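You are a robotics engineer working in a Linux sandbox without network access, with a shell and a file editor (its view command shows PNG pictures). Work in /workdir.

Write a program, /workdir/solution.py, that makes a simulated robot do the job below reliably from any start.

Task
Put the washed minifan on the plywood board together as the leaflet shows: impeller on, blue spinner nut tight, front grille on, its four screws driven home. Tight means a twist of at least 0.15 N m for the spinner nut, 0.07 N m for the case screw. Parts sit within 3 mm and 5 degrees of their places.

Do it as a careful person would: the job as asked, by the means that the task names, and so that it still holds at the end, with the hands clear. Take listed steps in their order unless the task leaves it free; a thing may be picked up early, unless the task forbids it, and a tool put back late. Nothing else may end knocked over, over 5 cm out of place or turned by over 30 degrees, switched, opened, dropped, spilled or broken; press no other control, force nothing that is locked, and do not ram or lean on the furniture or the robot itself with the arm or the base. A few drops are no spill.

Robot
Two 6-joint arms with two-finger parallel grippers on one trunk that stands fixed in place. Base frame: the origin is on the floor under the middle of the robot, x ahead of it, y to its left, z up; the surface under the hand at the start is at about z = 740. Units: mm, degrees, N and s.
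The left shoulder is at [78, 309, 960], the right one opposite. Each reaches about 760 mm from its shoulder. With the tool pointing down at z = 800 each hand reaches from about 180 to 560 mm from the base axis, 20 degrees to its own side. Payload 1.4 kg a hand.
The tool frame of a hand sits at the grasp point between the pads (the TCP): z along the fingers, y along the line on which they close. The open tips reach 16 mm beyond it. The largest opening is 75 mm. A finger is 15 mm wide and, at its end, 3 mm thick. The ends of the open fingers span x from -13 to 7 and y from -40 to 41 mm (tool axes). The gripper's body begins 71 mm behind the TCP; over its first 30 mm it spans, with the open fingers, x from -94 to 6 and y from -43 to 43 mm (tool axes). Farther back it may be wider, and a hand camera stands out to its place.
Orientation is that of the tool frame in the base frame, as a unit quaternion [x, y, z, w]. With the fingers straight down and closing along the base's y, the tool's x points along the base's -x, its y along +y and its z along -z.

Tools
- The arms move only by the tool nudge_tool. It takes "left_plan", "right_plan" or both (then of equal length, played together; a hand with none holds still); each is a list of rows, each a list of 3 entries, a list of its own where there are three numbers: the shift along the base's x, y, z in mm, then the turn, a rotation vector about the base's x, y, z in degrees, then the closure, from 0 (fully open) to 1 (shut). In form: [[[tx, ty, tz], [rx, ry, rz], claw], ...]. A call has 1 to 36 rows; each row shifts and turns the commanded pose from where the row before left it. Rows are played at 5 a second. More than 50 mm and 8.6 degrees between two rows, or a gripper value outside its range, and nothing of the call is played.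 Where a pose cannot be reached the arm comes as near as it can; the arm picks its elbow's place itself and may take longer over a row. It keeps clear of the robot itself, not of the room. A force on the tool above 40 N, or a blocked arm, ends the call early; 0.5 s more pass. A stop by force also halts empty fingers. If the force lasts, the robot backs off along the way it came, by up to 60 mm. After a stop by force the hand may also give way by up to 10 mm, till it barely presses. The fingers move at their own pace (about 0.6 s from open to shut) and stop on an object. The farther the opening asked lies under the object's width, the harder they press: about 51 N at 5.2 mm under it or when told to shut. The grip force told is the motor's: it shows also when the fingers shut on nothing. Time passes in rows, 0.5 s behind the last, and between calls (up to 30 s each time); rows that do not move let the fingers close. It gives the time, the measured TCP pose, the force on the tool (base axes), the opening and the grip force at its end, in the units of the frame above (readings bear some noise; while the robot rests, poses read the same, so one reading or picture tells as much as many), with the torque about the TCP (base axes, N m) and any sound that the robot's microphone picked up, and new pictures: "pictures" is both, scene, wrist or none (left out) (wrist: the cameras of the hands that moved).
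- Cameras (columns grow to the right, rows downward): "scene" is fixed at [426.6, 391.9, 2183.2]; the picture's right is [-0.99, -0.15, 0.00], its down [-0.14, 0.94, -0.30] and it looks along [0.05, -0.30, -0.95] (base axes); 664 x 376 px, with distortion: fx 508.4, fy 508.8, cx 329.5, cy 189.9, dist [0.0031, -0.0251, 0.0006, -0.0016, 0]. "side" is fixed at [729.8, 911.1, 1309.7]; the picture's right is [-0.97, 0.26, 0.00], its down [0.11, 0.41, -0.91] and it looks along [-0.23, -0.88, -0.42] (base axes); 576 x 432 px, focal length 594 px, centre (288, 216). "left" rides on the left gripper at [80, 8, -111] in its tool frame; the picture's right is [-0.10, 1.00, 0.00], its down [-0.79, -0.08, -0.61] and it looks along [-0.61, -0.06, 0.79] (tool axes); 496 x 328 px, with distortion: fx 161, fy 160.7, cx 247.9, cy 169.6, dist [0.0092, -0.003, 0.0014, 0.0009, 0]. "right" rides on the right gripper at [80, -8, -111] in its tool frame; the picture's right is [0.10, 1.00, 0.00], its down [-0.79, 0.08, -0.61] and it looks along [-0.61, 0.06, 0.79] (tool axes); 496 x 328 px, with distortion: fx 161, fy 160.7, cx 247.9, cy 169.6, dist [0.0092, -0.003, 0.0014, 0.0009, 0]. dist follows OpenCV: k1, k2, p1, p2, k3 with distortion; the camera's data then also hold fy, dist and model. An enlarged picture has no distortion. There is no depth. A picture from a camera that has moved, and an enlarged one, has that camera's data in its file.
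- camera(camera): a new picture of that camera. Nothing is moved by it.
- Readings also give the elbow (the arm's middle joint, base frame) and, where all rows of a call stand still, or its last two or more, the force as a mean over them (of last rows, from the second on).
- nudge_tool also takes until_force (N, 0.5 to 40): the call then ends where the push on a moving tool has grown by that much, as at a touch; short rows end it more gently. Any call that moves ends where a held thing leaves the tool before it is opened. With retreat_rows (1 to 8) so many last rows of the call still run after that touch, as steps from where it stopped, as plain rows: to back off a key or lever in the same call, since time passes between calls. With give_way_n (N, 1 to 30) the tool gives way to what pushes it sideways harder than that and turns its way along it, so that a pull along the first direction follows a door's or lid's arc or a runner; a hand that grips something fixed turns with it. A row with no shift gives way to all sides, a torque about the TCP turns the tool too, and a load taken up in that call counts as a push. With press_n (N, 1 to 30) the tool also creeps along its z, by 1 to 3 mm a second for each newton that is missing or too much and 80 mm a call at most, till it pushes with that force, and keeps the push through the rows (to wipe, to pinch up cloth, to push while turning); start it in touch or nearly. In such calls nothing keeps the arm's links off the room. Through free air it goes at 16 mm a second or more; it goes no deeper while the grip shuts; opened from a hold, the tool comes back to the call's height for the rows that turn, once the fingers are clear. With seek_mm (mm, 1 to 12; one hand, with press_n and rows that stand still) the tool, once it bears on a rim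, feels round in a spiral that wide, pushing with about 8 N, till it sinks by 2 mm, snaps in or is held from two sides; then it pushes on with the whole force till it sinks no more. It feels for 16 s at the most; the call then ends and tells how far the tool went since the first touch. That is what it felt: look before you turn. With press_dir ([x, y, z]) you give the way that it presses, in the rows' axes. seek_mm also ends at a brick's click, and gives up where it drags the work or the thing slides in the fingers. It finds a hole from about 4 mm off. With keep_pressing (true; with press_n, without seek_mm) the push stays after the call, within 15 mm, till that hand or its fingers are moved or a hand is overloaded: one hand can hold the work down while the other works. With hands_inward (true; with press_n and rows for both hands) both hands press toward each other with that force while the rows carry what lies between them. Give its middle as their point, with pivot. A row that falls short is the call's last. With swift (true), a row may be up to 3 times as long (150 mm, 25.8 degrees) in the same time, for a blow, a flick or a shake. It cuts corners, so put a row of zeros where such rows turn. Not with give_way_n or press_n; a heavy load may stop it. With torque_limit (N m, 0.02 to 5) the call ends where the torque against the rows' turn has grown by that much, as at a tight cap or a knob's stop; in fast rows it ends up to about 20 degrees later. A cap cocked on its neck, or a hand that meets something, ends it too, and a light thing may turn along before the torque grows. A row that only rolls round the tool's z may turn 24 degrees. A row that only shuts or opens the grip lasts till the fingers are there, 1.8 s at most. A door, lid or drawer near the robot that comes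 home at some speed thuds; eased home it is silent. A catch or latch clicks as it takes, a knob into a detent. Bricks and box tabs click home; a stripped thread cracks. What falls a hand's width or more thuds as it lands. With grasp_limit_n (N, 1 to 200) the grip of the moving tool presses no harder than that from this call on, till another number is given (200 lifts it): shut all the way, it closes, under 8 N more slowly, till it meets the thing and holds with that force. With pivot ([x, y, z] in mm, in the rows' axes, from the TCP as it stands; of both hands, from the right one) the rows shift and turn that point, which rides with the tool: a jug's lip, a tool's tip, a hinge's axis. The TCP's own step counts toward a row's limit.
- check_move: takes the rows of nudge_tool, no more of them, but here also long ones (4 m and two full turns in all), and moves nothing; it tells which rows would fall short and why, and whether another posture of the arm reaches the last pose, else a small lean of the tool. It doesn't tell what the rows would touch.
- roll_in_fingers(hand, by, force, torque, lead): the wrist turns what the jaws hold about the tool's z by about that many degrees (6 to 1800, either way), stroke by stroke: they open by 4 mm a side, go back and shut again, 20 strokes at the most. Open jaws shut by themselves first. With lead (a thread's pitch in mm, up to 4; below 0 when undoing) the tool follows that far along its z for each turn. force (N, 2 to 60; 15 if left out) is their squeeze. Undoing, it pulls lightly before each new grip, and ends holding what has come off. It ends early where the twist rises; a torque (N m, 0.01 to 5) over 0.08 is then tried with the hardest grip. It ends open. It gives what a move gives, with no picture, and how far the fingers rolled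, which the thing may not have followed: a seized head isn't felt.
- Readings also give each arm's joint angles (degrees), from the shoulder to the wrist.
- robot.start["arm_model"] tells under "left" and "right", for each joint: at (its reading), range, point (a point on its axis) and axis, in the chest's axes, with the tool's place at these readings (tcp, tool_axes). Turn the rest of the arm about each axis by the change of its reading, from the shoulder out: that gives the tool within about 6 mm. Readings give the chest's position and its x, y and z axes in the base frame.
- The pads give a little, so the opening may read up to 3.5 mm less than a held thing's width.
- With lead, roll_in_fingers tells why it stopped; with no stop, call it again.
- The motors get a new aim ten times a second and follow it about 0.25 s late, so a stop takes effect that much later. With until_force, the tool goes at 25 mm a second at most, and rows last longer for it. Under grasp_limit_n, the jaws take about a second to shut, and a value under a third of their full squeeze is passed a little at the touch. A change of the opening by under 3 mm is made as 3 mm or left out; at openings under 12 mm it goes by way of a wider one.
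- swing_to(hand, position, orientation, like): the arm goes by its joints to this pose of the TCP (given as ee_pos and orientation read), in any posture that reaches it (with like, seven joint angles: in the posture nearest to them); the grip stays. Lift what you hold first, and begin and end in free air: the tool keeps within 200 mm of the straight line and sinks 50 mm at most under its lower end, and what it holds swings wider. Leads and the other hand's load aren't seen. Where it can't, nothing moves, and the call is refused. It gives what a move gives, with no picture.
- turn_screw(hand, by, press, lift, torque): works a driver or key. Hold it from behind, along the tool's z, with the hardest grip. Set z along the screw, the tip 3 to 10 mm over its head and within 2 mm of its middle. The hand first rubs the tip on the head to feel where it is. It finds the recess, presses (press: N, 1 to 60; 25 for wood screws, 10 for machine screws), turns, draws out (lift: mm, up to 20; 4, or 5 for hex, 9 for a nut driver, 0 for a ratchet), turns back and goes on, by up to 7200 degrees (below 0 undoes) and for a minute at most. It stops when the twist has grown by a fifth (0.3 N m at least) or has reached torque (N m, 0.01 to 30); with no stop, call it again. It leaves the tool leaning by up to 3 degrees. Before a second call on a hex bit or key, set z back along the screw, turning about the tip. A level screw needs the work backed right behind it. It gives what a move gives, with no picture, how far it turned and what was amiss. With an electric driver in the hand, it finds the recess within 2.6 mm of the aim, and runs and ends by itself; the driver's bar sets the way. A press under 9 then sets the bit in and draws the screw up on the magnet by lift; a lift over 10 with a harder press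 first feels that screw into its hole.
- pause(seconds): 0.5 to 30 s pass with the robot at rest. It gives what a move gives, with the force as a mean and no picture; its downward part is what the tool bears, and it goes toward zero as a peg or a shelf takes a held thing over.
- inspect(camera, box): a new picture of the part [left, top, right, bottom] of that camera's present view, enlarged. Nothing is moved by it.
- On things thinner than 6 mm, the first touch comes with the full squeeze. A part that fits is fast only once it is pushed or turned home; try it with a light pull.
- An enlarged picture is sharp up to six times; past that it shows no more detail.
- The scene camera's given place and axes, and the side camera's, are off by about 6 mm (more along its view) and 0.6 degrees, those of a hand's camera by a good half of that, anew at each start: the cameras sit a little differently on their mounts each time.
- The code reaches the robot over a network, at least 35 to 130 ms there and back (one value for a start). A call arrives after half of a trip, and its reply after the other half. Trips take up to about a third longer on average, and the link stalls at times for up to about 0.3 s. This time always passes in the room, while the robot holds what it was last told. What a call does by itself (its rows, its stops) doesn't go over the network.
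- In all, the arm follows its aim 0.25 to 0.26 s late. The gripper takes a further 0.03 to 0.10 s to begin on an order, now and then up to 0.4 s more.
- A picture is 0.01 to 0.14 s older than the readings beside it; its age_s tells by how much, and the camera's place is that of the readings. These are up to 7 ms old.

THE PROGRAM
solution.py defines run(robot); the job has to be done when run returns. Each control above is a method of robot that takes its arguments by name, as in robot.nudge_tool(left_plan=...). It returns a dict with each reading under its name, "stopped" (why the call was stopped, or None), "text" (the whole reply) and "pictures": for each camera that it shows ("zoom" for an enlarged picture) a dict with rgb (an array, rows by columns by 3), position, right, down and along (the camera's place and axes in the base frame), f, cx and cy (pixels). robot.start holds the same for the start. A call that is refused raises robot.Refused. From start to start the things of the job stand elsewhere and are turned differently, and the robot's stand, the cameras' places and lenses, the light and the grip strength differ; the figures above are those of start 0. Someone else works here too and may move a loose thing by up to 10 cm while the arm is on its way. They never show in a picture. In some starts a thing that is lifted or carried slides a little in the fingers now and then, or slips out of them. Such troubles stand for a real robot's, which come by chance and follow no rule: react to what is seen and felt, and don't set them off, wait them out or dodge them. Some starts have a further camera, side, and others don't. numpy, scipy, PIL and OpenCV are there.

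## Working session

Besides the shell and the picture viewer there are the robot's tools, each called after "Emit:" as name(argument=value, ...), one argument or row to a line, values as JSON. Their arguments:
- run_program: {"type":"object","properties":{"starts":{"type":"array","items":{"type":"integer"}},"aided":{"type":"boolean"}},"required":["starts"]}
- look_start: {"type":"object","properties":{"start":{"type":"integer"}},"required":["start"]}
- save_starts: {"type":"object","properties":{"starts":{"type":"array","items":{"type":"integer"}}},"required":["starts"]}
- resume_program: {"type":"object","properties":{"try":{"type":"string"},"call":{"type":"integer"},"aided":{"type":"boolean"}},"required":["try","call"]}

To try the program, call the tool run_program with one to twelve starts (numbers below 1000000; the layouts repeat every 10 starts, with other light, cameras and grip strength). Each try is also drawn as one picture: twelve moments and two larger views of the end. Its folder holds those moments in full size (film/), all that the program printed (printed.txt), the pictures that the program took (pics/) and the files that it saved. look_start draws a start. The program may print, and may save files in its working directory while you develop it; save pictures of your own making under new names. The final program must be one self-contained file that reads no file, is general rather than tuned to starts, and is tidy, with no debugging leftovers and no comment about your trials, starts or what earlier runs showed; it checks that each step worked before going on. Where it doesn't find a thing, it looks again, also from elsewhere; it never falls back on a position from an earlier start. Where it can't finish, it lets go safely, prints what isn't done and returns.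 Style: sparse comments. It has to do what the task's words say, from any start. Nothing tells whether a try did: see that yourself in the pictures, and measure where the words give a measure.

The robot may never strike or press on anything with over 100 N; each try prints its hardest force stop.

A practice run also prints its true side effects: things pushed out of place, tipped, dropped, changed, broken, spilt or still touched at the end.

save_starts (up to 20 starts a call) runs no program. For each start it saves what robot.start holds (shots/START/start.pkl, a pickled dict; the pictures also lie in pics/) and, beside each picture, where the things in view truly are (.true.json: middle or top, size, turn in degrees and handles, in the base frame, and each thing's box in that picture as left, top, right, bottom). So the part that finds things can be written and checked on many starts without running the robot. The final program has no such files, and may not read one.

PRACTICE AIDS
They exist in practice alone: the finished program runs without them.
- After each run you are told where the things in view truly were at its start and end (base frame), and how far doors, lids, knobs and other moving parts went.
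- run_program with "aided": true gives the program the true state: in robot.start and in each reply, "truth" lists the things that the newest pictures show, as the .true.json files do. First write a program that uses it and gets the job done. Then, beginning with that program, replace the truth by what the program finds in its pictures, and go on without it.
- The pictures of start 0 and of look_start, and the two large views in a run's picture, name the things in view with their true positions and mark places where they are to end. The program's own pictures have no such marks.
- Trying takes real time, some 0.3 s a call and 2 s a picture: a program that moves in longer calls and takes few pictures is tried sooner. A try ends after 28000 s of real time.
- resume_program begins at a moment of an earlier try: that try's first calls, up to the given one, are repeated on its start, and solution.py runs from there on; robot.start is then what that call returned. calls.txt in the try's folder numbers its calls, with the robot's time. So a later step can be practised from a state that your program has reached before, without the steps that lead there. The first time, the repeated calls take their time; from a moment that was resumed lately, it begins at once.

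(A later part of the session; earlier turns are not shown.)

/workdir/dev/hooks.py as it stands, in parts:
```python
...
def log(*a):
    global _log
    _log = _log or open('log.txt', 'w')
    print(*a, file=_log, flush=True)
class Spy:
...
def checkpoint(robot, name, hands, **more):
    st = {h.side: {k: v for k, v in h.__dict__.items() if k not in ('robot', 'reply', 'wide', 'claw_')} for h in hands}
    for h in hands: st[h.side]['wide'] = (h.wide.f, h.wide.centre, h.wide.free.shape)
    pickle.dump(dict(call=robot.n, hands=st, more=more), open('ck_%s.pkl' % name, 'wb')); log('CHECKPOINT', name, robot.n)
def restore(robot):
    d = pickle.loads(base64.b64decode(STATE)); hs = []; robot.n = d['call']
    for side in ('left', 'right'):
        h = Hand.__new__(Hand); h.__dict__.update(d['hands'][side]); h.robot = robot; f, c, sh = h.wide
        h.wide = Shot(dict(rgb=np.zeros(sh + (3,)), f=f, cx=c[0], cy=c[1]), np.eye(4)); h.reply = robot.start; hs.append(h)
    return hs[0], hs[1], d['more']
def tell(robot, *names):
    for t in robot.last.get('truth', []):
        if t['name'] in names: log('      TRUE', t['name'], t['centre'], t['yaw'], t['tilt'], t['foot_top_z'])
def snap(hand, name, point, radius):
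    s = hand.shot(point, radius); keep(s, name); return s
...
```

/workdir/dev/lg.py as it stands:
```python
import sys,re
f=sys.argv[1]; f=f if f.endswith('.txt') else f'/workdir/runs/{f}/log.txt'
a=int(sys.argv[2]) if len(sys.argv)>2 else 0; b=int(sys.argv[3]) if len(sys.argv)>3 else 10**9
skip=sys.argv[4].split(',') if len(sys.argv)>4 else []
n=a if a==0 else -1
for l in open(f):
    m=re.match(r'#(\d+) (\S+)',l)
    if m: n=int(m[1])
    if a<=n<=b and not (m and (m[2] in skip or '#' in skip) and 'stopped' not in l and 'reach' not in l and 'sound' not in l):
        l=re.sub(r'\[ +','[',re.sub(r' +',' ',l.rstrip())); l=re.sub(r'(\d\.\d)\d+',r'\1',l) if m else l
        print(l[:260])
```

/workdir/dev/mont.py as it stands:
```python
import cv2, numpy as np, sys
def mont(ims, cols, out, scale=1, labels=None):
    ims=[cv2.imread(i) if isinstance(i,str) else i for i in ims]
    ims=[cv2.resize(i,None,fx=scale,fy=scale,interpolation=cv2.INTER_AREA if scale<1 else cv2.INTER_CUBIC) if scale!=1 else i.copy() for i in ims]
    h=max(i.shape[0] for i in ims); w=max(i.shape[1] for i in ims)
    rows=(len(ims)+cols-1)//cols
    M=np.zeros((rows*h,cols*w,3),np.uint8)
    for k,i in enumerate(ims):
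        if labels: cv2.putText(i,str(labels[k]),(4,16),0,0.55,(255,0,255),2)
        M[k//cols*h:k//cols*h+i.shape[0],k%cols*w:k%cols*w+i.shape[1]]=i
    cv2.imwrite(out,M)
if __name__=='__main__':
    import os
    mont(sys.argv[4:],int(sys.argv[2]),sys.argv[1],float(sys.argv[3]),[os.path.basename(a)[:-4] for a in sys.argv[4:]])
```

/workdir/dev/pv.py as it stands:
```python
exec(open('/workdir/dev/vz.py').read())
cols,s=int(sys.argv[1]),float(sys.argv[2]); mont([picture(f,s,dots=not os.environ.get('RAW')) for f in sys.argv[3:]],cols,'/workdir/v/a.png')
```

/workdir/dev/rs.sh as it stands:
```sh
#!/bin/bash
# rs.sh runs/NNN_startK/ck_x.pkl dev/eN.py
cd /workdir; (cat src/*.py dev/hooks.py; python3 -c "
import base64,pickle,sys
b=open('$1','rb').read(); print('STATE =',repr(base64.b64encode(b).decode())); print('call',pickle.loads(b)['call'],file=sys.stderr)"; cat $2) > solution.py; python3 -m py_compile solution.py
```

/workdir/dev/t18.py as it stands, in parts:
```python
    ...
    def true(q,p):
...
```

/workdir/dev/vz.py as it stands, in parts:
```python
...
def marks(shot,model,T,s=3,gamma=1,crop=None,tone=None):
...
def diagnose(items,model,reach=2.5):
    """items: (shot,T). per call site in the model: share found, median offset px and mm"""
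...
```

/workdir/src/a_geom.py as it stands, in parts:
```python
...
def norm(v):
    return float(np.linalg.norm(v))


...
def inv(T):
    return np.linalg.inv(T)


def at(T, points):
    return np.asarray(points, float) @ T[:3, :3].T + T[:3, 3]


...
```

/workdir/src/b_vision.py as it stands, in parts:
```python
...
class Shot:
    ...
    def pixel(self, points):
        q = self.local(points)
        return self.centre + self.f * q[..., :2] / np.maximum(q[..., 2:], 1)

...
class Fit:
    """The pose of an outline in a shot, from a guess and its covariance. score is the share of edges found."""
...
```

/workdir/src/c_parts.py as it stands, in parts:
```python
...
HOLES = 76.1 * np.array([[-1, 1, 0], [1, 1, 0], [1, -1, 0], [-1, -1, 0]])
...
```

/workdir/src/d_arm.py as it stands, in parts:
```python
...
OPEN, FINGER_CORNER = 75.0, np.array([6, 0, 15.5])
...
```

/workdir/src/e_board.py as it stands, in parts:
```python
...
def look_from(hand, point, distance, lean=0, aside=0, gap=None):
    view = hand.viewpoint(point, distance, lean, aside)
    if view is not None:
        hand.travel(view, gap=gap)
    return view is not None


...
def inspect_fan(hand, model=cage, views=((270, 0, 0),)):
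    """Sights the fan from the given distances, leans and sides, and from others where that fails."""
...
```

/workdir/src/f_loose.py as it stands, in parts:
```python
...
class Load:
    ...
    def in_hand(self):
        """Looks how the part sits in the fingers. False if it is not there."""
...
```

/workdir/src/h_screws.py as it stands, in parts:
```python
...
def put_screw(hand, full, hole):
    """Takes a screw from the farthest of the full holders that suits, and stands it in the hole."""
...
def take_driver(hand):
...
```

```bash
cd /workdir && python3 dev/lg.py 023_start2 0 999 settle,travel | grep -v "TRUE case" | cut -c1-220
```

```text
 f001_grille score 0.82 n 358 off [0.66 0.04 -0.58 0.04 -0.08 0.06] 0.4s
HOLE [-76.1 76.1 0. ]
 f002_screw_in_holder score 0.93 n 95 off [0.32 -4.86 1.25 -0.2 -0.31 -0. ] 0.1s
#115 take t167.9 r at [219.7 -86.8 -46.7] err [-0.5 -0.3 1.2] [-0.1 0.1 -0.2] F [-0.8 0.6 1.1] M [0.0, 0.1, 0.0] gap 22.8 0.1
 f003_screw_in_holder score 0.88 n 96 off [-0.84 -0.44 0.33 0.09 -0.09 -0. ] 0.1s
#118 take t170.4 r at [218.6 -85.2 -47.7] err [0.8 1.1 0.2] [-0.0 -0.0 0.1] F [0.6 0.5 0.9] M [0.0, 0.0, 0.0] gap 7.8 43.6
#119 take t172.2 r at [218.2 -83.9 -24.7] err [1.2 0.7 -1.9] [-0.0 0.1 0.1] F [0.1 -0.5 -1. ] M [0.0, -0.0, 0.0] gap 7.8 43.4
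 f004_screw score 0.61 n 50 off [-0.19 -1.32 -0.32 -1.24 -0.44 0. ] 0.1s
 f005_grille score 0.90 n 106 off [0.1 -0.41 1.56 0.07 -0.02 -0.2 ] 0.1s
#128 set_on t184.4 r at [-73.0 71.8 28.7] err [-0.3 -0.8 0.9] [0.0 0.1 0. ] F [-0.7 0. -0.1] M [-0.0, 0.0, 0.0] gap 7.8 43.2
#129 relax t185.3 r at [-72.9 71.6 29.0] err [-0.2 -0.1 0.3] [0.0 -0.1 -0.0] F [-5. -3.9 -0.2] M [0.0, 0.0, 0.0] gap 7.8 43.0
#130 let_go t187.0 r at [-73.6 71.0 28.4] err [-0.9 0.4 -0.3] [0. -0. 0.] F [0.1 0.2 0.1] M [0.0, -0.0, 0.0] gap 13.8 0.1
#131 let_go t188.8 r at [-72.8 72.0 75.5] err [1.2 -0.6 2.1] [0.1 -0.2 0.0] F [-3.8 -3.2 -1.2] M [0.0, -0.0, -0.0] gap 13.8 0.0
 TRUE front grille [483.0, -27.0, 854.0] -77.0 0 [834.0, 873.0]
HOLE [76.1 76.1 0. ]
 f006_screw_in_holder score 0.94 n 95 off [1.89 -3.81 0.85 -0.26 -0.36 0. ] 0.1s
#136 take t195.8 r at [174.8 -84.8 -47.9] err [-0.9 0.7 0.0] [-0.4 0.0 0. ] F [-0.1 0.5 0.2] M [0.0, 0.0, -0.0] gap 22.8 0.0
 f007_screw_in_holder score 0.90 n 95 off [-0.99 -0.44 0.54 0.11 0.09 -0. ] 0.1s
#140 take t199.0 r at [175.4 -83.2 -48.6] err [0.7 0.5 -0.6] [0.0 -0.1 -0.0] F [-0.1 0. 0.2] M [-0.0, 0.0, 0.0] gap 7.8 42.6
#141 take t200.6 r at [175.1 -84.1 -25.0] err [-0.8 -0.0 -1.4] [0. -0. 0.] F [0.8 -1.1 -0.2] M [0.0, -0.0, -0.0] gap 7.8 42.0
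 f008_screw score 0.81 n 48 off [-0.12 -1.05 0.15 -0.98 1.13 0. ] 0.1s
 f009_grille score 0.86 n 166 off [-0.03 -1.3 -0.27 0.05 -0.15 0.01] 0.1s
#149 set_on t211.0 r at [75.2 71.7 26.8] err [-1.0 0.7 1.4] [-0.1 -0.1 -0.1 ] F [1.5 0.7 0.4] M [-0.0, 0.0, 0.0] gap 7.8 42.5
#150 relax t211.8 r at [75. 70.5 26.9] err [-1.2 0. 0.1] [-0.0 0.1 0.1] F [3.9 1. 0.6] M [-0.0, 0.0, 0.0] gap 7.8 42.6
#151 let_go t212.7 r at [74.2 71.9 28.3] err [-0.1 1. 1.5] [-0.2 -0.1 0.0] F [-2.4 -1.6 0.3] M [-0.0, -0.0, 0.0] gap 13.9 0.0
#152 let_go t214.8 r at [73.7 72.6 74.4] err [0.7 0.5 1.1] [-0.1 -0.0 -0.0] F [-6.5 -3.7 -1.4] M [0.0, -0.0, -0.0] gap 13.9 0.0
 TRUE front grille [483.0, -27.0, 854.0] -77.0 0 [834.0, 873.0]
HOLE [-76.1 -76.1 0. ]
 f010_screw_in_holder score 0.83 n 94 off [-0.01 -3.27 0.82 -0.28 -0.29 0. ] 0.1s
#157 take t221.5 r at [221.0 -130.7 -47.9] err [-0.3 -1.3 0.3] [-0.4 -0.3 0.0] F [-0.8 0.7 0.8] M [-0.0, 0.0, 0.0] gap 23.0 0.0
 f011_screw_in_holder score 0.87 n 94 off [0.38 -0.13 0.16 0.03 0.14 -0. ] 0.1s
#160 take t224.1 r at [219.8 -129.6 -49.1] err [0.4 0.1 -0.9] [0.2 0.2 0.0] F [-0.5 -0.5 0.1] M [0.0, 0.0, -0.0] gap 7.8 43.4
#161 take t225.8 r at [219.3 -130.1 -25.8] err [-0.5 0.2 -1.7] [0.3 0.2 0.0] F [0.3 0.6 -1.2] M [-0.0, -0.0, -0.0] gap 7.8 43.2
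#162 travel t227.5 r at [212.5 -123.2 112.0] err [0. 0. 0.] [0. -0. 0.] F [-0.5 -1.2 -0.1] M [-0.0, 0.0, 0.0] gap 0.3 0.1 stopped in row 6 (right hand): the held thing left the tool; the commanded pose is now the measure
 f012_screw_in_holder score 0.83 n 95 off [0.2 -3.21 1.4 -0.16 -0.13 -0. ] 0.1s
#168 take t239.3 r at [174.0 -128.8 -47.9] err [1.2 0.4 -0.2] [-0.2 -0.0 0.1] F [-1.1 -0.1 0.3] M [-0.0, -0.0, 0.0] gap 22.4 0.1
 f013_screw_in_holder score 0.86 n 95 off [0.32 0.58 0.44 -0.02 -0.16 0. ] 0.1s
#175 take t245.0 r at [174.1 -130.1 -48.3] err [-0.1 -0. -0.6] [-0.0 0.2 0.2] F [0.2 0.2 0.2] M [-0.0, 0.0, -0.0] gap 7.8 43.7
#176 take t247.2 r at [174.9 -130.8 -24.7] err [-0.3 -1.0 -1.4] [-0.0 -0.0 0.2] F [-0.5 0. 0. ] M [0.0, 0.0, -0.0] gap 8.0 32.2
 f014_screw score 0.79 n 40 off [-0.14 -0.84 -0.17 -0.77 -1.81 -0. ] 0.1s
 f015_grille score 0.83 n 273 off [-0.75 -0.42 -0.11 -0.1 0.08 0.15] 0.1s
#182 set_on t256.6 r at [-76.2 -77.7 26.7] err [-0.5 0.5 0.7] [0.1 0.1 0.2] F [-0.7 0.9 0.1] M [-0.0, -0.0, 0.0] gap 8.0 32.5
#183 relax t257.4 r at [-76.8 -78.0 27.2] err [-0.4 0.5 0.5] [-0. 0. -0.] F [-1.5 -0.3 -0.2] M [0.0, -0.0, 0.0] gap 8.0 32.1
#184 let_go t258.7 r at [-77.1 -78.4 26.7] err [-0.9 0.7 -0.1] [0.3 0.4 -0.0] F [1.2 1.8 0.4] M [0.0, 0.0, 0.0] gap 13.9 0.7
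#185 let_go t260.5 r at [-77.8 -78.4 71.3] err [0.0 0.5 -0.4 ] [0.4 0.0 0.1] F [-4. -3.7 -0.4] M [0.0, -0.0, 0.0] gap 13.9 0.1
 TRUE front grille [484.0, -28.0, 854.0] -77.0 0 [834.0, 873.0]
HOLE [76.1 -76.1 0. ]
```

```bash
cd /workdir && cat > dev/e18.py <<'E'
def run(robot):
    robot=Spy(robot); L,R,more=restore(robot); h=R; home=more['home']
    inspect_fan(h,grille); full=[0,1,2,3]
    for hole in sorted(HOLES,key=lambda p:-norm(at(h.board,p)-h.base)):
        try: log('HOLE',hole); put_screw(h,full,hole); snap(h,'in_%d'%len(full),at(h.board,hole+12*Z),20); tell(robot,'case screw','front grille')
        except Failed as e: log('FAILED',e)
    checkpoint(robot,'screws',(L,R),home=home)
    p=at(h.board,(240,-130,-85))
    for k,d in enumerate((380,200)):
        look_from(h,p,d,5,gap=OPEN); snap(h,'lying%d'%k,p,120 if k==0 else 40); snap(h,'lyingw%d'%k,None,0); tell(robot,'case screw')
    load=take_driver(h); log('held',load.held[:3,3],load.held[:3,2]); load.in_hand(); tell(robot,'cross screwdriver')
    checkpoint(robot,'driver',(L,R),home=home,held=load.held)
E
dev/rs.sh runs/020_start2/ck_grille.pkl dev/e18.py
```

```text
call 108
```

Emit:
resume_program(
  try="020_start2",
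  call=108,
  aided=true,
)

```text
start 2: the program ran to its end; ended at 333 s after 153 calls; force stops 0; side effects: wf driver is still touched; picture: runs/024_start2/film.png
truly, at the start (base frame, mm): fan impeller middle [661.0, -109.0, 769.0], turned -76.0 degrees; front grille middle [480.0, 321.0, 773.0], turned -76.0 degrees; spinner nut middle [377.0, 149.0, 763.0], turned -9.0 degrees; case screw middle [458.0, -122.0, 773.0], turned -76.0 degrees; case screw middle [517.0, -154.0, 773.0], turned -76.0 degrees; case screw middle [469.0, -166.0, 773.0], turned -76.0 degrees; cross screwdriver middle [615.0, -238.0, 769.0], turned 14.0 degrees; motor cage middle [547.0, 80.0, 797.0], turned -76.0 degrees; fan board middle [539.0, 78.0, 780.0], turned -76.0 degrees
truly, at the end (base frame, mm): fan impeller middle [595.0, -213.0, 769.0], turned -75.0 degrees; front grille middle [484.0, -27.0, 854.0], turned -77.0 degrees; spinner nut middle [322.0, 46.0, 763.0], turned -10.0 degrees; case screw middle [574.0, -84.0, 846.0], turned -63.0 degrees; case screw middle [426.0, -119.0, 846.0], turned -34.0 degrees; case screw middle [540.0, 64.0, 846.0], turned -42.0 degrees; case screw middle [392.0, 30.0, 846.0], turned -14.0 degrees; cross screwdriver middle [597.0, -273.0, 778.0], turned 72.0 degrees; perfume box middle [710.0, -526.0, 758.0], turned -79.0 degrees; hair oil box middle [793.0, -506.0, 757.0], turned -74.0 degrees; motor cage middle [492.0, -25.0, 797.0], turned -77.0 degrees; fan board middle [483.0, -28.0, 780.0], turned -77.0 degrees; serum box middle [875.0, -486.0, 755.0], turned -73.0 degrees; soap box middle [738.0, -643.0, 754.0], turned -72.0 degrees; night cream box middle [821.0, -623.0, 760.0], turned -69.0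 degrees; powder box middle [903.0, -603.0, 751.0], turned -82.0 degrees
```

```bash
cd /workdir && python3 dev/lg.py 024_start2 150 999 settle | grep -v "TRUE case" | cut -c1-220 | sed -n '1,200p' | awk '/HOLE|FAILED|CHECK|TRUE|stopped|screwdriver|held/ || /#(2[0-9][0-9]) /'
```

```text
 TRUE front grille [483.0, -28.0, 854.0] -77.0 0 [834.0, 873.0]
HOLE [-76.1 -76.1 0. ]
 TRUE front grille [484.0, -28.0, 854.0] -77.0 0 [834.0, 873.0]
HOLE [76.1 -76.1 0. ]
 TRUE front grille [484.0, -27.0, 854.0] -77.0 0 [834.0, 873.0]
CHECKPOINT screws 190
#200 travel t268.2 r at [182.2 -89.3 160.8] err [1.4 -1.0 -0.5] [0.2 0.1 0.0] F [-0.8 0.3 -0.4] M [0.0, -0.0, 0.0] gap 74.6 0.2
#203 travel t271.5 r at [394.8 -39.1 85.0] err [-2.0 1.1 1.1] [-0.1 0.1 -0.1] F [-2.1 1.2 0.1] M [-0.0, -0.0, -0.0] gap 74.6 0.2
 f018_screwdriver score 0.50 n 132 off [5.2 16.17 -19.02 2.13 -0.22 -0.1 ] 0.1s
 f019_screwdriver score 0.24 n 132 off [6.06 -45.25 -16.18 -12.33 -0.06 0.53] 0.1s
#206 travel t274.0 r at [313.5 -60.5 92.6] err [0.9 0.0 -1.5] [-0.1 -0.0 -0.0] F [-3.1 0.9 -0.5] M [0.0, -0.0, 0.0] gap 74.6 0.0
 f020_screwdriver score 0.35 n 101 off [0.08 4.49 -3.38 -0.19 0.05 0.01] 0.1s
 f021_screwdriver score 0.78 n 132 off [10.44 -4.09 3.36 -0.23 -0.26 0.01] 0.1s
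#213 travel t278.5 r at [329.2 -53.8 -39.0] err [0.2 -1.1 2.6] [-0.0 0.2 -0.3] F [-0.2 -0.5 0.7] M [0.0, 0.0, 0.0] gap 56.6 0.2
 f022_screwdriver score 0.65 n 132 off [-8.04 -0.59 0.03 0.79 -0.28 -0.02] 0.1s
#215 take t280.3 r at [326.0 -52.8 -65.5] err [0.5 -0.4 2.4] [0.0 0.3 0.1] F [-0.6 0.2 1.5] M [-0.0, 0.0, -0.0] gap 56.6 0.1
 f023_screwdriver score 0.59 n 132 off [-1.03 -1.16 0.53 -0. -0.02 0.01] 0.1s
 f024_screwdriver score 0.61 n 132 off [-0.97 0.05 0.36 -0.05 0.03 -0. ] 0.1s
#226 take t289.1 r at [323.6 -53.8 -67.6] err [-0.2 0.6 -0.9 ] [0.0 -0.1 0.0] F [-0.7 -0.1 -1.2] M [-0.0, 0.0, 0.0] gap 32.6 31.9
#227 take t290.7 r at [322.3 -55.4 -44.9] err [-1.7 0.7 -2.2] [0.1 0.2 -0.1 ] F [-0.4 0.6 -1.6] M [0.0, 0.0, 0.0] gap 32.6 31.4
#228 travel t295.5 r at [310.1 32.7 -38.6] err [0.7 -2.4 4.8] [0.0 0.0 -0.2] F [-2.5 0.5 -0.8] M [-0.0, -0.0, -0.0] gap 32.6 31.4
 f025_screwdriver score 0.72 n 111 off [2.18 1.44 0.13 0.51 -0.8 0.1 ] 0.1s
#230 lay_driver t298.5 r at [308.8 34.5 -67.4] err [2.2 -0.9 4.9] [0.2 -0.5 -0.0] F [4.1 -1. 6.4] M [-0.0, 0.0, -0.0] gap 32.5 31.8
#231 relax t299.4 r at [309.9 35.3 -66.1] err [1.1 -0.8 1.2] [0.2 -0.2 -0.1] F [3.6 0.2 1.3] M [-0.0, 0.0, 0.0] gap 32.5 31.5
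#232 let_go t300.4 r at [310.2 36.2 -64.8] err [2. -0.9 2.5] [0.3 -0.1 -0.2 ] F [-4.5 0.1 -0.2] M [-0.0, -0.0, -0.0] gap 55.4 0.1
#233 let_go t302.4 r at [311.2 37.6 -19.4] err [1.8 -0.8 0.3] [0.2 -0.3 0.1] F [-1.3 0.4 -0.3] M [-0.0, 0.0, 0.0] gap 55.4 0.1
#235 travel t306.8 r at [180.2 -90.5 164.4] err [-0.1 0.5 3.1] [0.1 -0.3 -0.2] F [-1.7 0. -0.1] M [0.0, 0.0, 0.0] gap 74.5 0.1
#238 travel t310.1 r at [396.5 -38.2 83.4] err [-0.8 1. -0.4] [-0.0 0.0 0.0] F [-2.6 -0.1 1.2] M [0.0, 0.0, -0.0] gap 74.5 0.0
 f026_screwdriver score 0.44 n 132 off [2.6 19.2 0.37 2.94 -0.06 -0.13] 0.1s
 f027_screwdriver score 0.33 n 132 off [6.77 -9.73 -19.52 -0.11 -0.06 0.01] 0.1s
#241 travel t312.6 r at [294.3 -0.6 89.1 ] err [-0.2 -1.3 0.4] [0.0 -0.1 -0.2] F [-3.6 0.4 -1.1] M [-0.0, -0.0, 0.0] gap 74.5 0.0
 f028_screwdriver score 0.49 n 132 off [9.37 -11.68 1.4 -4.75 0.03 0.19] 0.1s
 f029_screwdriver score 0.83 n 132 off [4.1 3.21 0.14 3.12 -0.13 -0.13] 0.1s
#244 travel t318.6 r at [316.7 37.2 -35.4] err [1.2 -0.4 0.5 ] [-0.0 -0.0 0.3] F [0.9 -0.9 0.7] M [-0.0, 0.0, 0.0] gap 56.4 0.0
 f030_screwdriver score 0.68 n 108 off [0.74 -11.61 -0.46 -2.12 0.06 0.08] 0.1s
#246 take t320.8 r at [312.6 32.4 -68.3] err [0.6 -0.0 3.4] [0.0 -0.2 -0.2] F [-5.5 0.8 3.2] M [-0.0, 0.0, 0.0] gap 56.4 0.1
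 f031_screwdriver score 0.68 n 100 off [0.86 -3.07 -0.64 -0.73 0.06 0.02] 0.1s
 f032_screwdriver score 0.76 n 100 off [0.32 -0.98 -0.43 -0.26 0.08 0. ] 0.1s
#259 take t331.1 r at [309.1 29.3 -72.1] err [-2.3 1.7 0.7] [0.4 0.4 0.6] F [0.4 -3.6 18.8] M [-0.0, 0.3, 0.0] gap 32.6 58.4
#260 take t332.9 r at [311.1 23.2 -63.6] err [-5.3 -3.6 -16.2] [-2.7 1.2 0.6] F [-3.2 0.3 1.1] M [0.1, -0.1, -0.1] gap 32.6 58.4
held [141.9 -0.73 67.03] [-0.92 0. -0.38]
 f033_screwdriver score 0.78 n 80 off [-4.56 4.42 0.63 1.55 1.82 0.05] 0.1s
 TRUE cross screwdriver [597.0, -273.0, 778.0] 72.0 3 [757.0, 800.0]
CHECKPOINT driver 261
```

View /workdir/runs/024_start2/film.png

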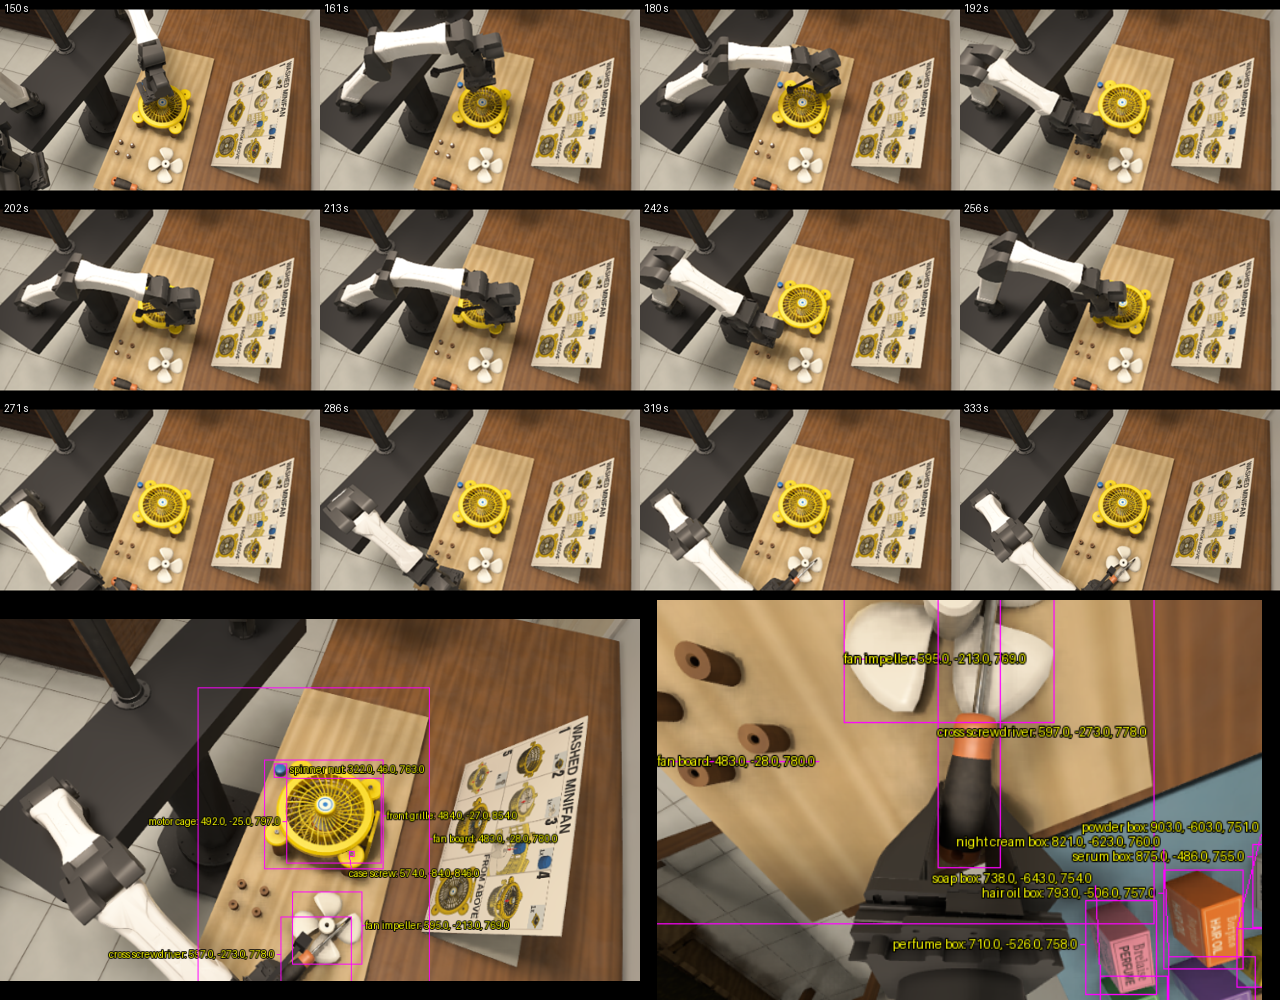

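```bash
cd /workdir && python3 dev/pv.py 3 1 runs/024_start2/f0{18,21,22,23,29,33}_screwdriver.pkl
```

```text
(no output)
```

View /workdir/v/a.png

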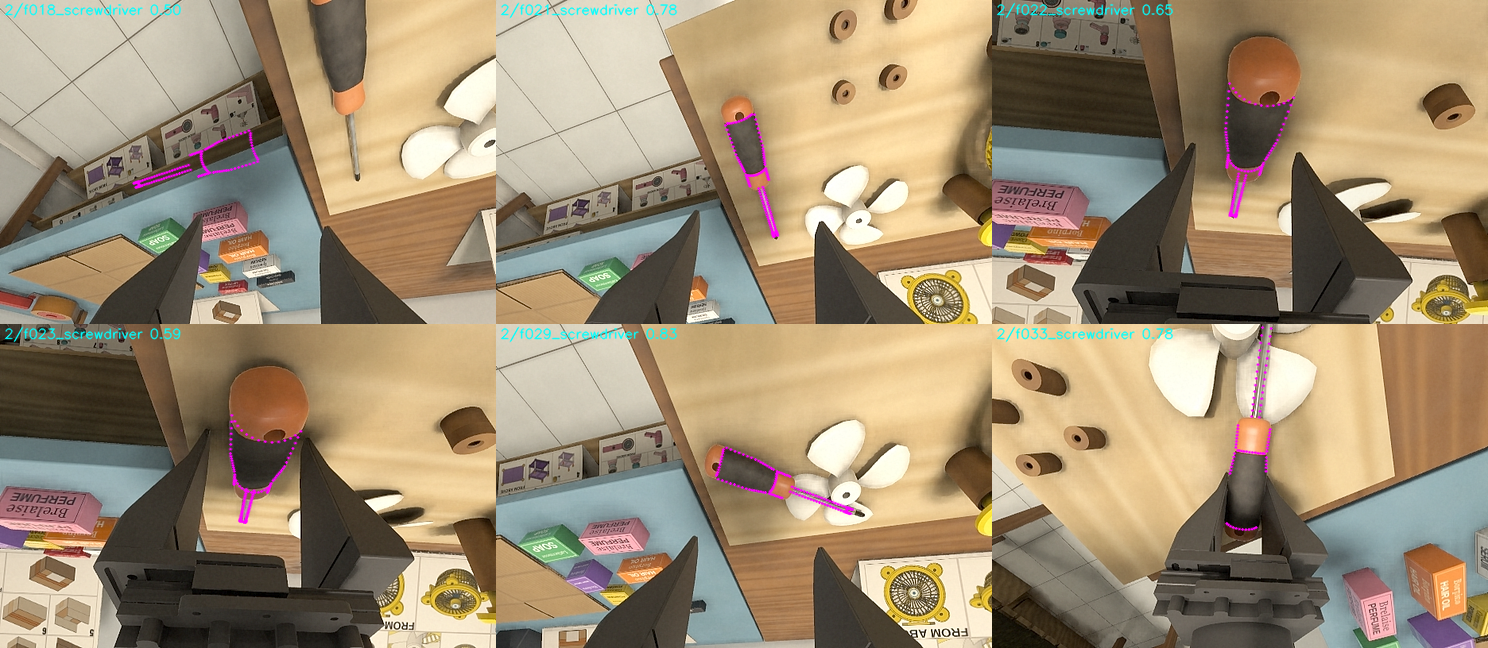

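```bash
cd /workdir && cat > dev/t24.py <<'E'
exec(open('/workdir/dev/vz.py').read())
r='/workdir/runs/024_start2/'; out=[]
for n in sys.argv[1:]:
    s,d=load(r+'f0%s_screwdriver.pkl'%n); f=Fit(s,screwdriver,d['guess'],d['doubt'],d['tries']); T=f.pose; m=d['meta']
    print(n,'%.2f'%f.score,'tip',at(inv(m['board'])@T,[0,0,0]),'grip',at(inv(m['board'])@T,[0,0,157]),'sd',np.sqrt(np.linalg.inv(f.information+np.linalg.inv(d['doubt'])).diagonal())[:3]); diagnose([(s,T)],screwdriver,3)
    im=marks(s,screwdriver,T,3.2,.7); u,v=s.pixel(at(T,140*Z))*3.2; out.append(cv2.getRectSubPix(im,(400,760),(u,v)))
mont(out,4,'/workdir/v/a.png')
E
python3 dev/t24.py 21 22 25 33; grep -o '"cross screwdriver".\{0,400\}' shots/2/pics/*scene*.true.json | head -2; python3 - <<'E'
import json,glob
for f in glob.glob('/workdir/shots/2/pics/*.true.json')[:1]:
    d=json.load(open(f))
    for t in (d if isinstance(d,list) else d.get('things',d.get('truth',[]))):
        if 'driver' in t['name'] or 'screw' in t['name']: print(t)
E
```

```text
21 0.78 tip [326.9  103.19 -90.28] grip [328.24 -53.62 -82.73] sd [1.78 0.43 0.8 ]
  16 found 1.00 px  0.18 mm  0.29 mad 0.28 con 0.45 | o.flanks(0 * Z, 2.9, 4, 13, 8, "dark", upper=3)
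   4 found 1.00 px -0.12 mm -0.19 mad 0.63 con 0.44 | o.band(14, 3, 8, "dark", Z)
  40 found 1.00 px -0.55 mm -0.83 mad 0.41 con 0.48 | o.flanks(0 * Z, 3, 16, 98, 20, "light", signed=False, weight=0.5)
  16 found 1.00 px -0.24 mm -0.31 mad 0.17 con 0.63 | o.flanks(0 * Z, 13, 106, 123, 8, "orange")
  12 found 1.00 px  1.54 mm  1.90 mad 0.22 con 0.72 | o.band(125, 13, 24, "orange", Z)
  16 found 1.00 px  0.10 mm  0.13 mad 0.12 con 0.67 | o.flanks(0 * Z, 13.5, 128, 148, 8, "dark", upper=16.2)
  16 found 1.00 px  0.18 mm  0.20 mad 0.12 con 0.60 | o.flanks(0 * Z, 16.5, 152, 186, 8, "dark")
  12 found 1.00 px  0.13 mm  0.13 mad 0.10 con 0.66 | o.band(189.5, 16.3, 24, "orange", -Z)
22 0.65 tip [326.31 103.54 -82.25] grip [325.48 -53.24 -73.92] sd [0.78 0.25 0.91]
  16 found 1.00 px  0.05 mm  0.06 mad 0.21 con 0.44 | o.flanks(0 * Z, 2.9, 4, 13, 8, "dark", upper=3)
   4 found 1.00 px  0.99 mm  1.07 mad 0.14 con 0.25 | o.band(14, 3, 8, "dark", Z)
  40 found 0.93 px  0.25 mm  0.24 mad 0.38 con 0.19 | o.flanks(0 * Z, 3, 16, 98, 20, "light", signed=False, weight=0.5)
  16 found 1.00 px  1.01 mm  0.75 mad 0.84 con 0.41 | o.flanks(0 * Z, 13, 106, 123, 8, "orange")
  12 found 1.00 px  2.24 mm  1.54 mad 0.87 con 0.48 | o.band(125, 13, 24, "orange", Z)
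  16 found 1.00 px  0.54 mm  0.36 mad 0.28 con 0.42 | o.flanks(0 * Z, 13.5, 128, 148, 8, "dark", upper=16.2)
  16 found 1.00 px -0.01 mm -0.00 mad 0.52 con 0.22 | o.flanks(0 * Z, 16.5, 152, 186, 8, "dark")
  12 found 1.00 px  0.45 mm  0.21 mad 0.97 con 0.62 | o.band(189.5, 16.3, 24, "orange", -Z)
25 0.72 tip [175.55 112.92 -52.3 ] grip [310.21  32.7  -43.31] sd [0.65 0.24 0.8 ]
  16 found 1.00 px  0.12 mm  0.14 mad 0.11 con 0.30 | o.flanks(0 * Z, 2.9, 4, 13, 8, "dark", upper=3)
   4 found 1.00 px  0.52 mm  0.59 mad 1.14 con 0.19 | o.band(14, 3, 8, "dark", Z)
  40 found 0.95 px  0.18 mm  0.19 mad 0.25 con 0.40 | o.flanks(0 * Z, 3, 16, 98, 20, "light", signed=False, weight=0.5)
  16 found 1.00 px  0.43 mm  0.31 mad 0.63 con 0.52 | o.flanks(0 * Z, 13, 106, 123, 8, "orange")
  12 found 1.00 px  0.75 mm  0.52 mad 0.72 con 0.40 | o.band(125, 13, 24, "orange", Z)
  11 found 0.73 px  0.26 mm  0.18 mad 0.10 con 1.20 | o.flanks(0 * Z, 13.5, 128, 148, 8, "dark", upper=16.2)
   3 found 1.00 px  0.49 mm  0.23 mad 0.61 con 0.31 | o.flanks(0 * Z, 16.5, 152, 186, 8, "dark")
   9 found 1.00 px  0.11 mm  0.05 mad 0.33 con 0.59 | o.band(189.5, 16.3, 24, "orange", -Z)
33 0.78 tip [178.21 103.46 -81.03] grip [312.46  22.6  -71.62] sd [3.01 0.52 0.3 ]
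  28 found 1.00 px  0.13 mm  0.09 mad 0.27 con 0.35 | o.flanks(0 * Z, 3, 16, 98, 20, "light", signed=False, weight=0.5)
  16 found 1.00 px -0.02 mm -0.02 mad 0.48 con 0.65 | o.flanks(0 * Z, 13, 106, 123, 8, "orange")
  12 found 1.00 px  1.26 mm  0.97 mad 0.57 con 0.59 | o.band(125, 13, 24, "orange", Z)
  12 found 1.00 px  0.30 mm  0.26 mad 0.24 con 0.64 | o.flanks(0 * Z, 13.5, 128, 148, 8, "dark", upper=16.2)
  12 found 1.00 px  0.15 mm  0.13 mad 0.18 con 0.35 | o.band(189.5, 16.3, 24, "orange", -Z)
"cross screwdriver", "centre": [615.0, -238.0, 769.0], "size": [204.0, 34.0, 31.0], "yaw": 14.0, "tilt": 0, "foot_top_z": [754.0, 785.0], "handles": [[560.0, -252.0, 769.0]], "box": [288, 313, 394, 355]}, {"name": "motor cage", "centre": [547.0, 80.0, 797.0], "size": [184.0, 201.0, 87.0], "yaw": -76.0, "tilt": 0, "foot_top_z": [754.0, 841.0], "box": [334, 129, 441, 225]}, {"name": "fan board", "centre": [539.0, 78.0
{'name': 'case screw', 'centre': [458.0, -122.0, 773.0], 'size': [9.0, 9.0, 19.0], 'yaw': -76.0, 'tilt': 0, 'foot_top_z': [764.0, 782.0], 'box': [302, 313, 307, 321]}
{'name': 'case screw', 'centre': [517.0, -154.0, 773.0], 'size': [9.0, 9.0, 19.0], 'yaw': -76.0, 'tilt': 0, 'foot_top_z': [764.0, 782.0], 'box': [339, 317, 344, 325]}
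{'name': 'case screw', 'centre': [469.0, -166.0, 773.0], 'size': [9.0, 9.0, 19.0], 'yaw': -76.0, 'tilt': 0, 'foot_top_z': [764.0, 782.0], 'box': [315, 323, 320, 331]}
{'name': 'cross screwdriver', 'centre': [615.0, -238.0, 769.0], 'size': [204.0, 34.0, 31.0], 'yaw': 14.0, 'tilt': 0, 'foot_top_z': [754.0, 785.0], 'handles': [[560.0, -252.0, 769.0]], 'box': [360, 331, 459, 361]}
```

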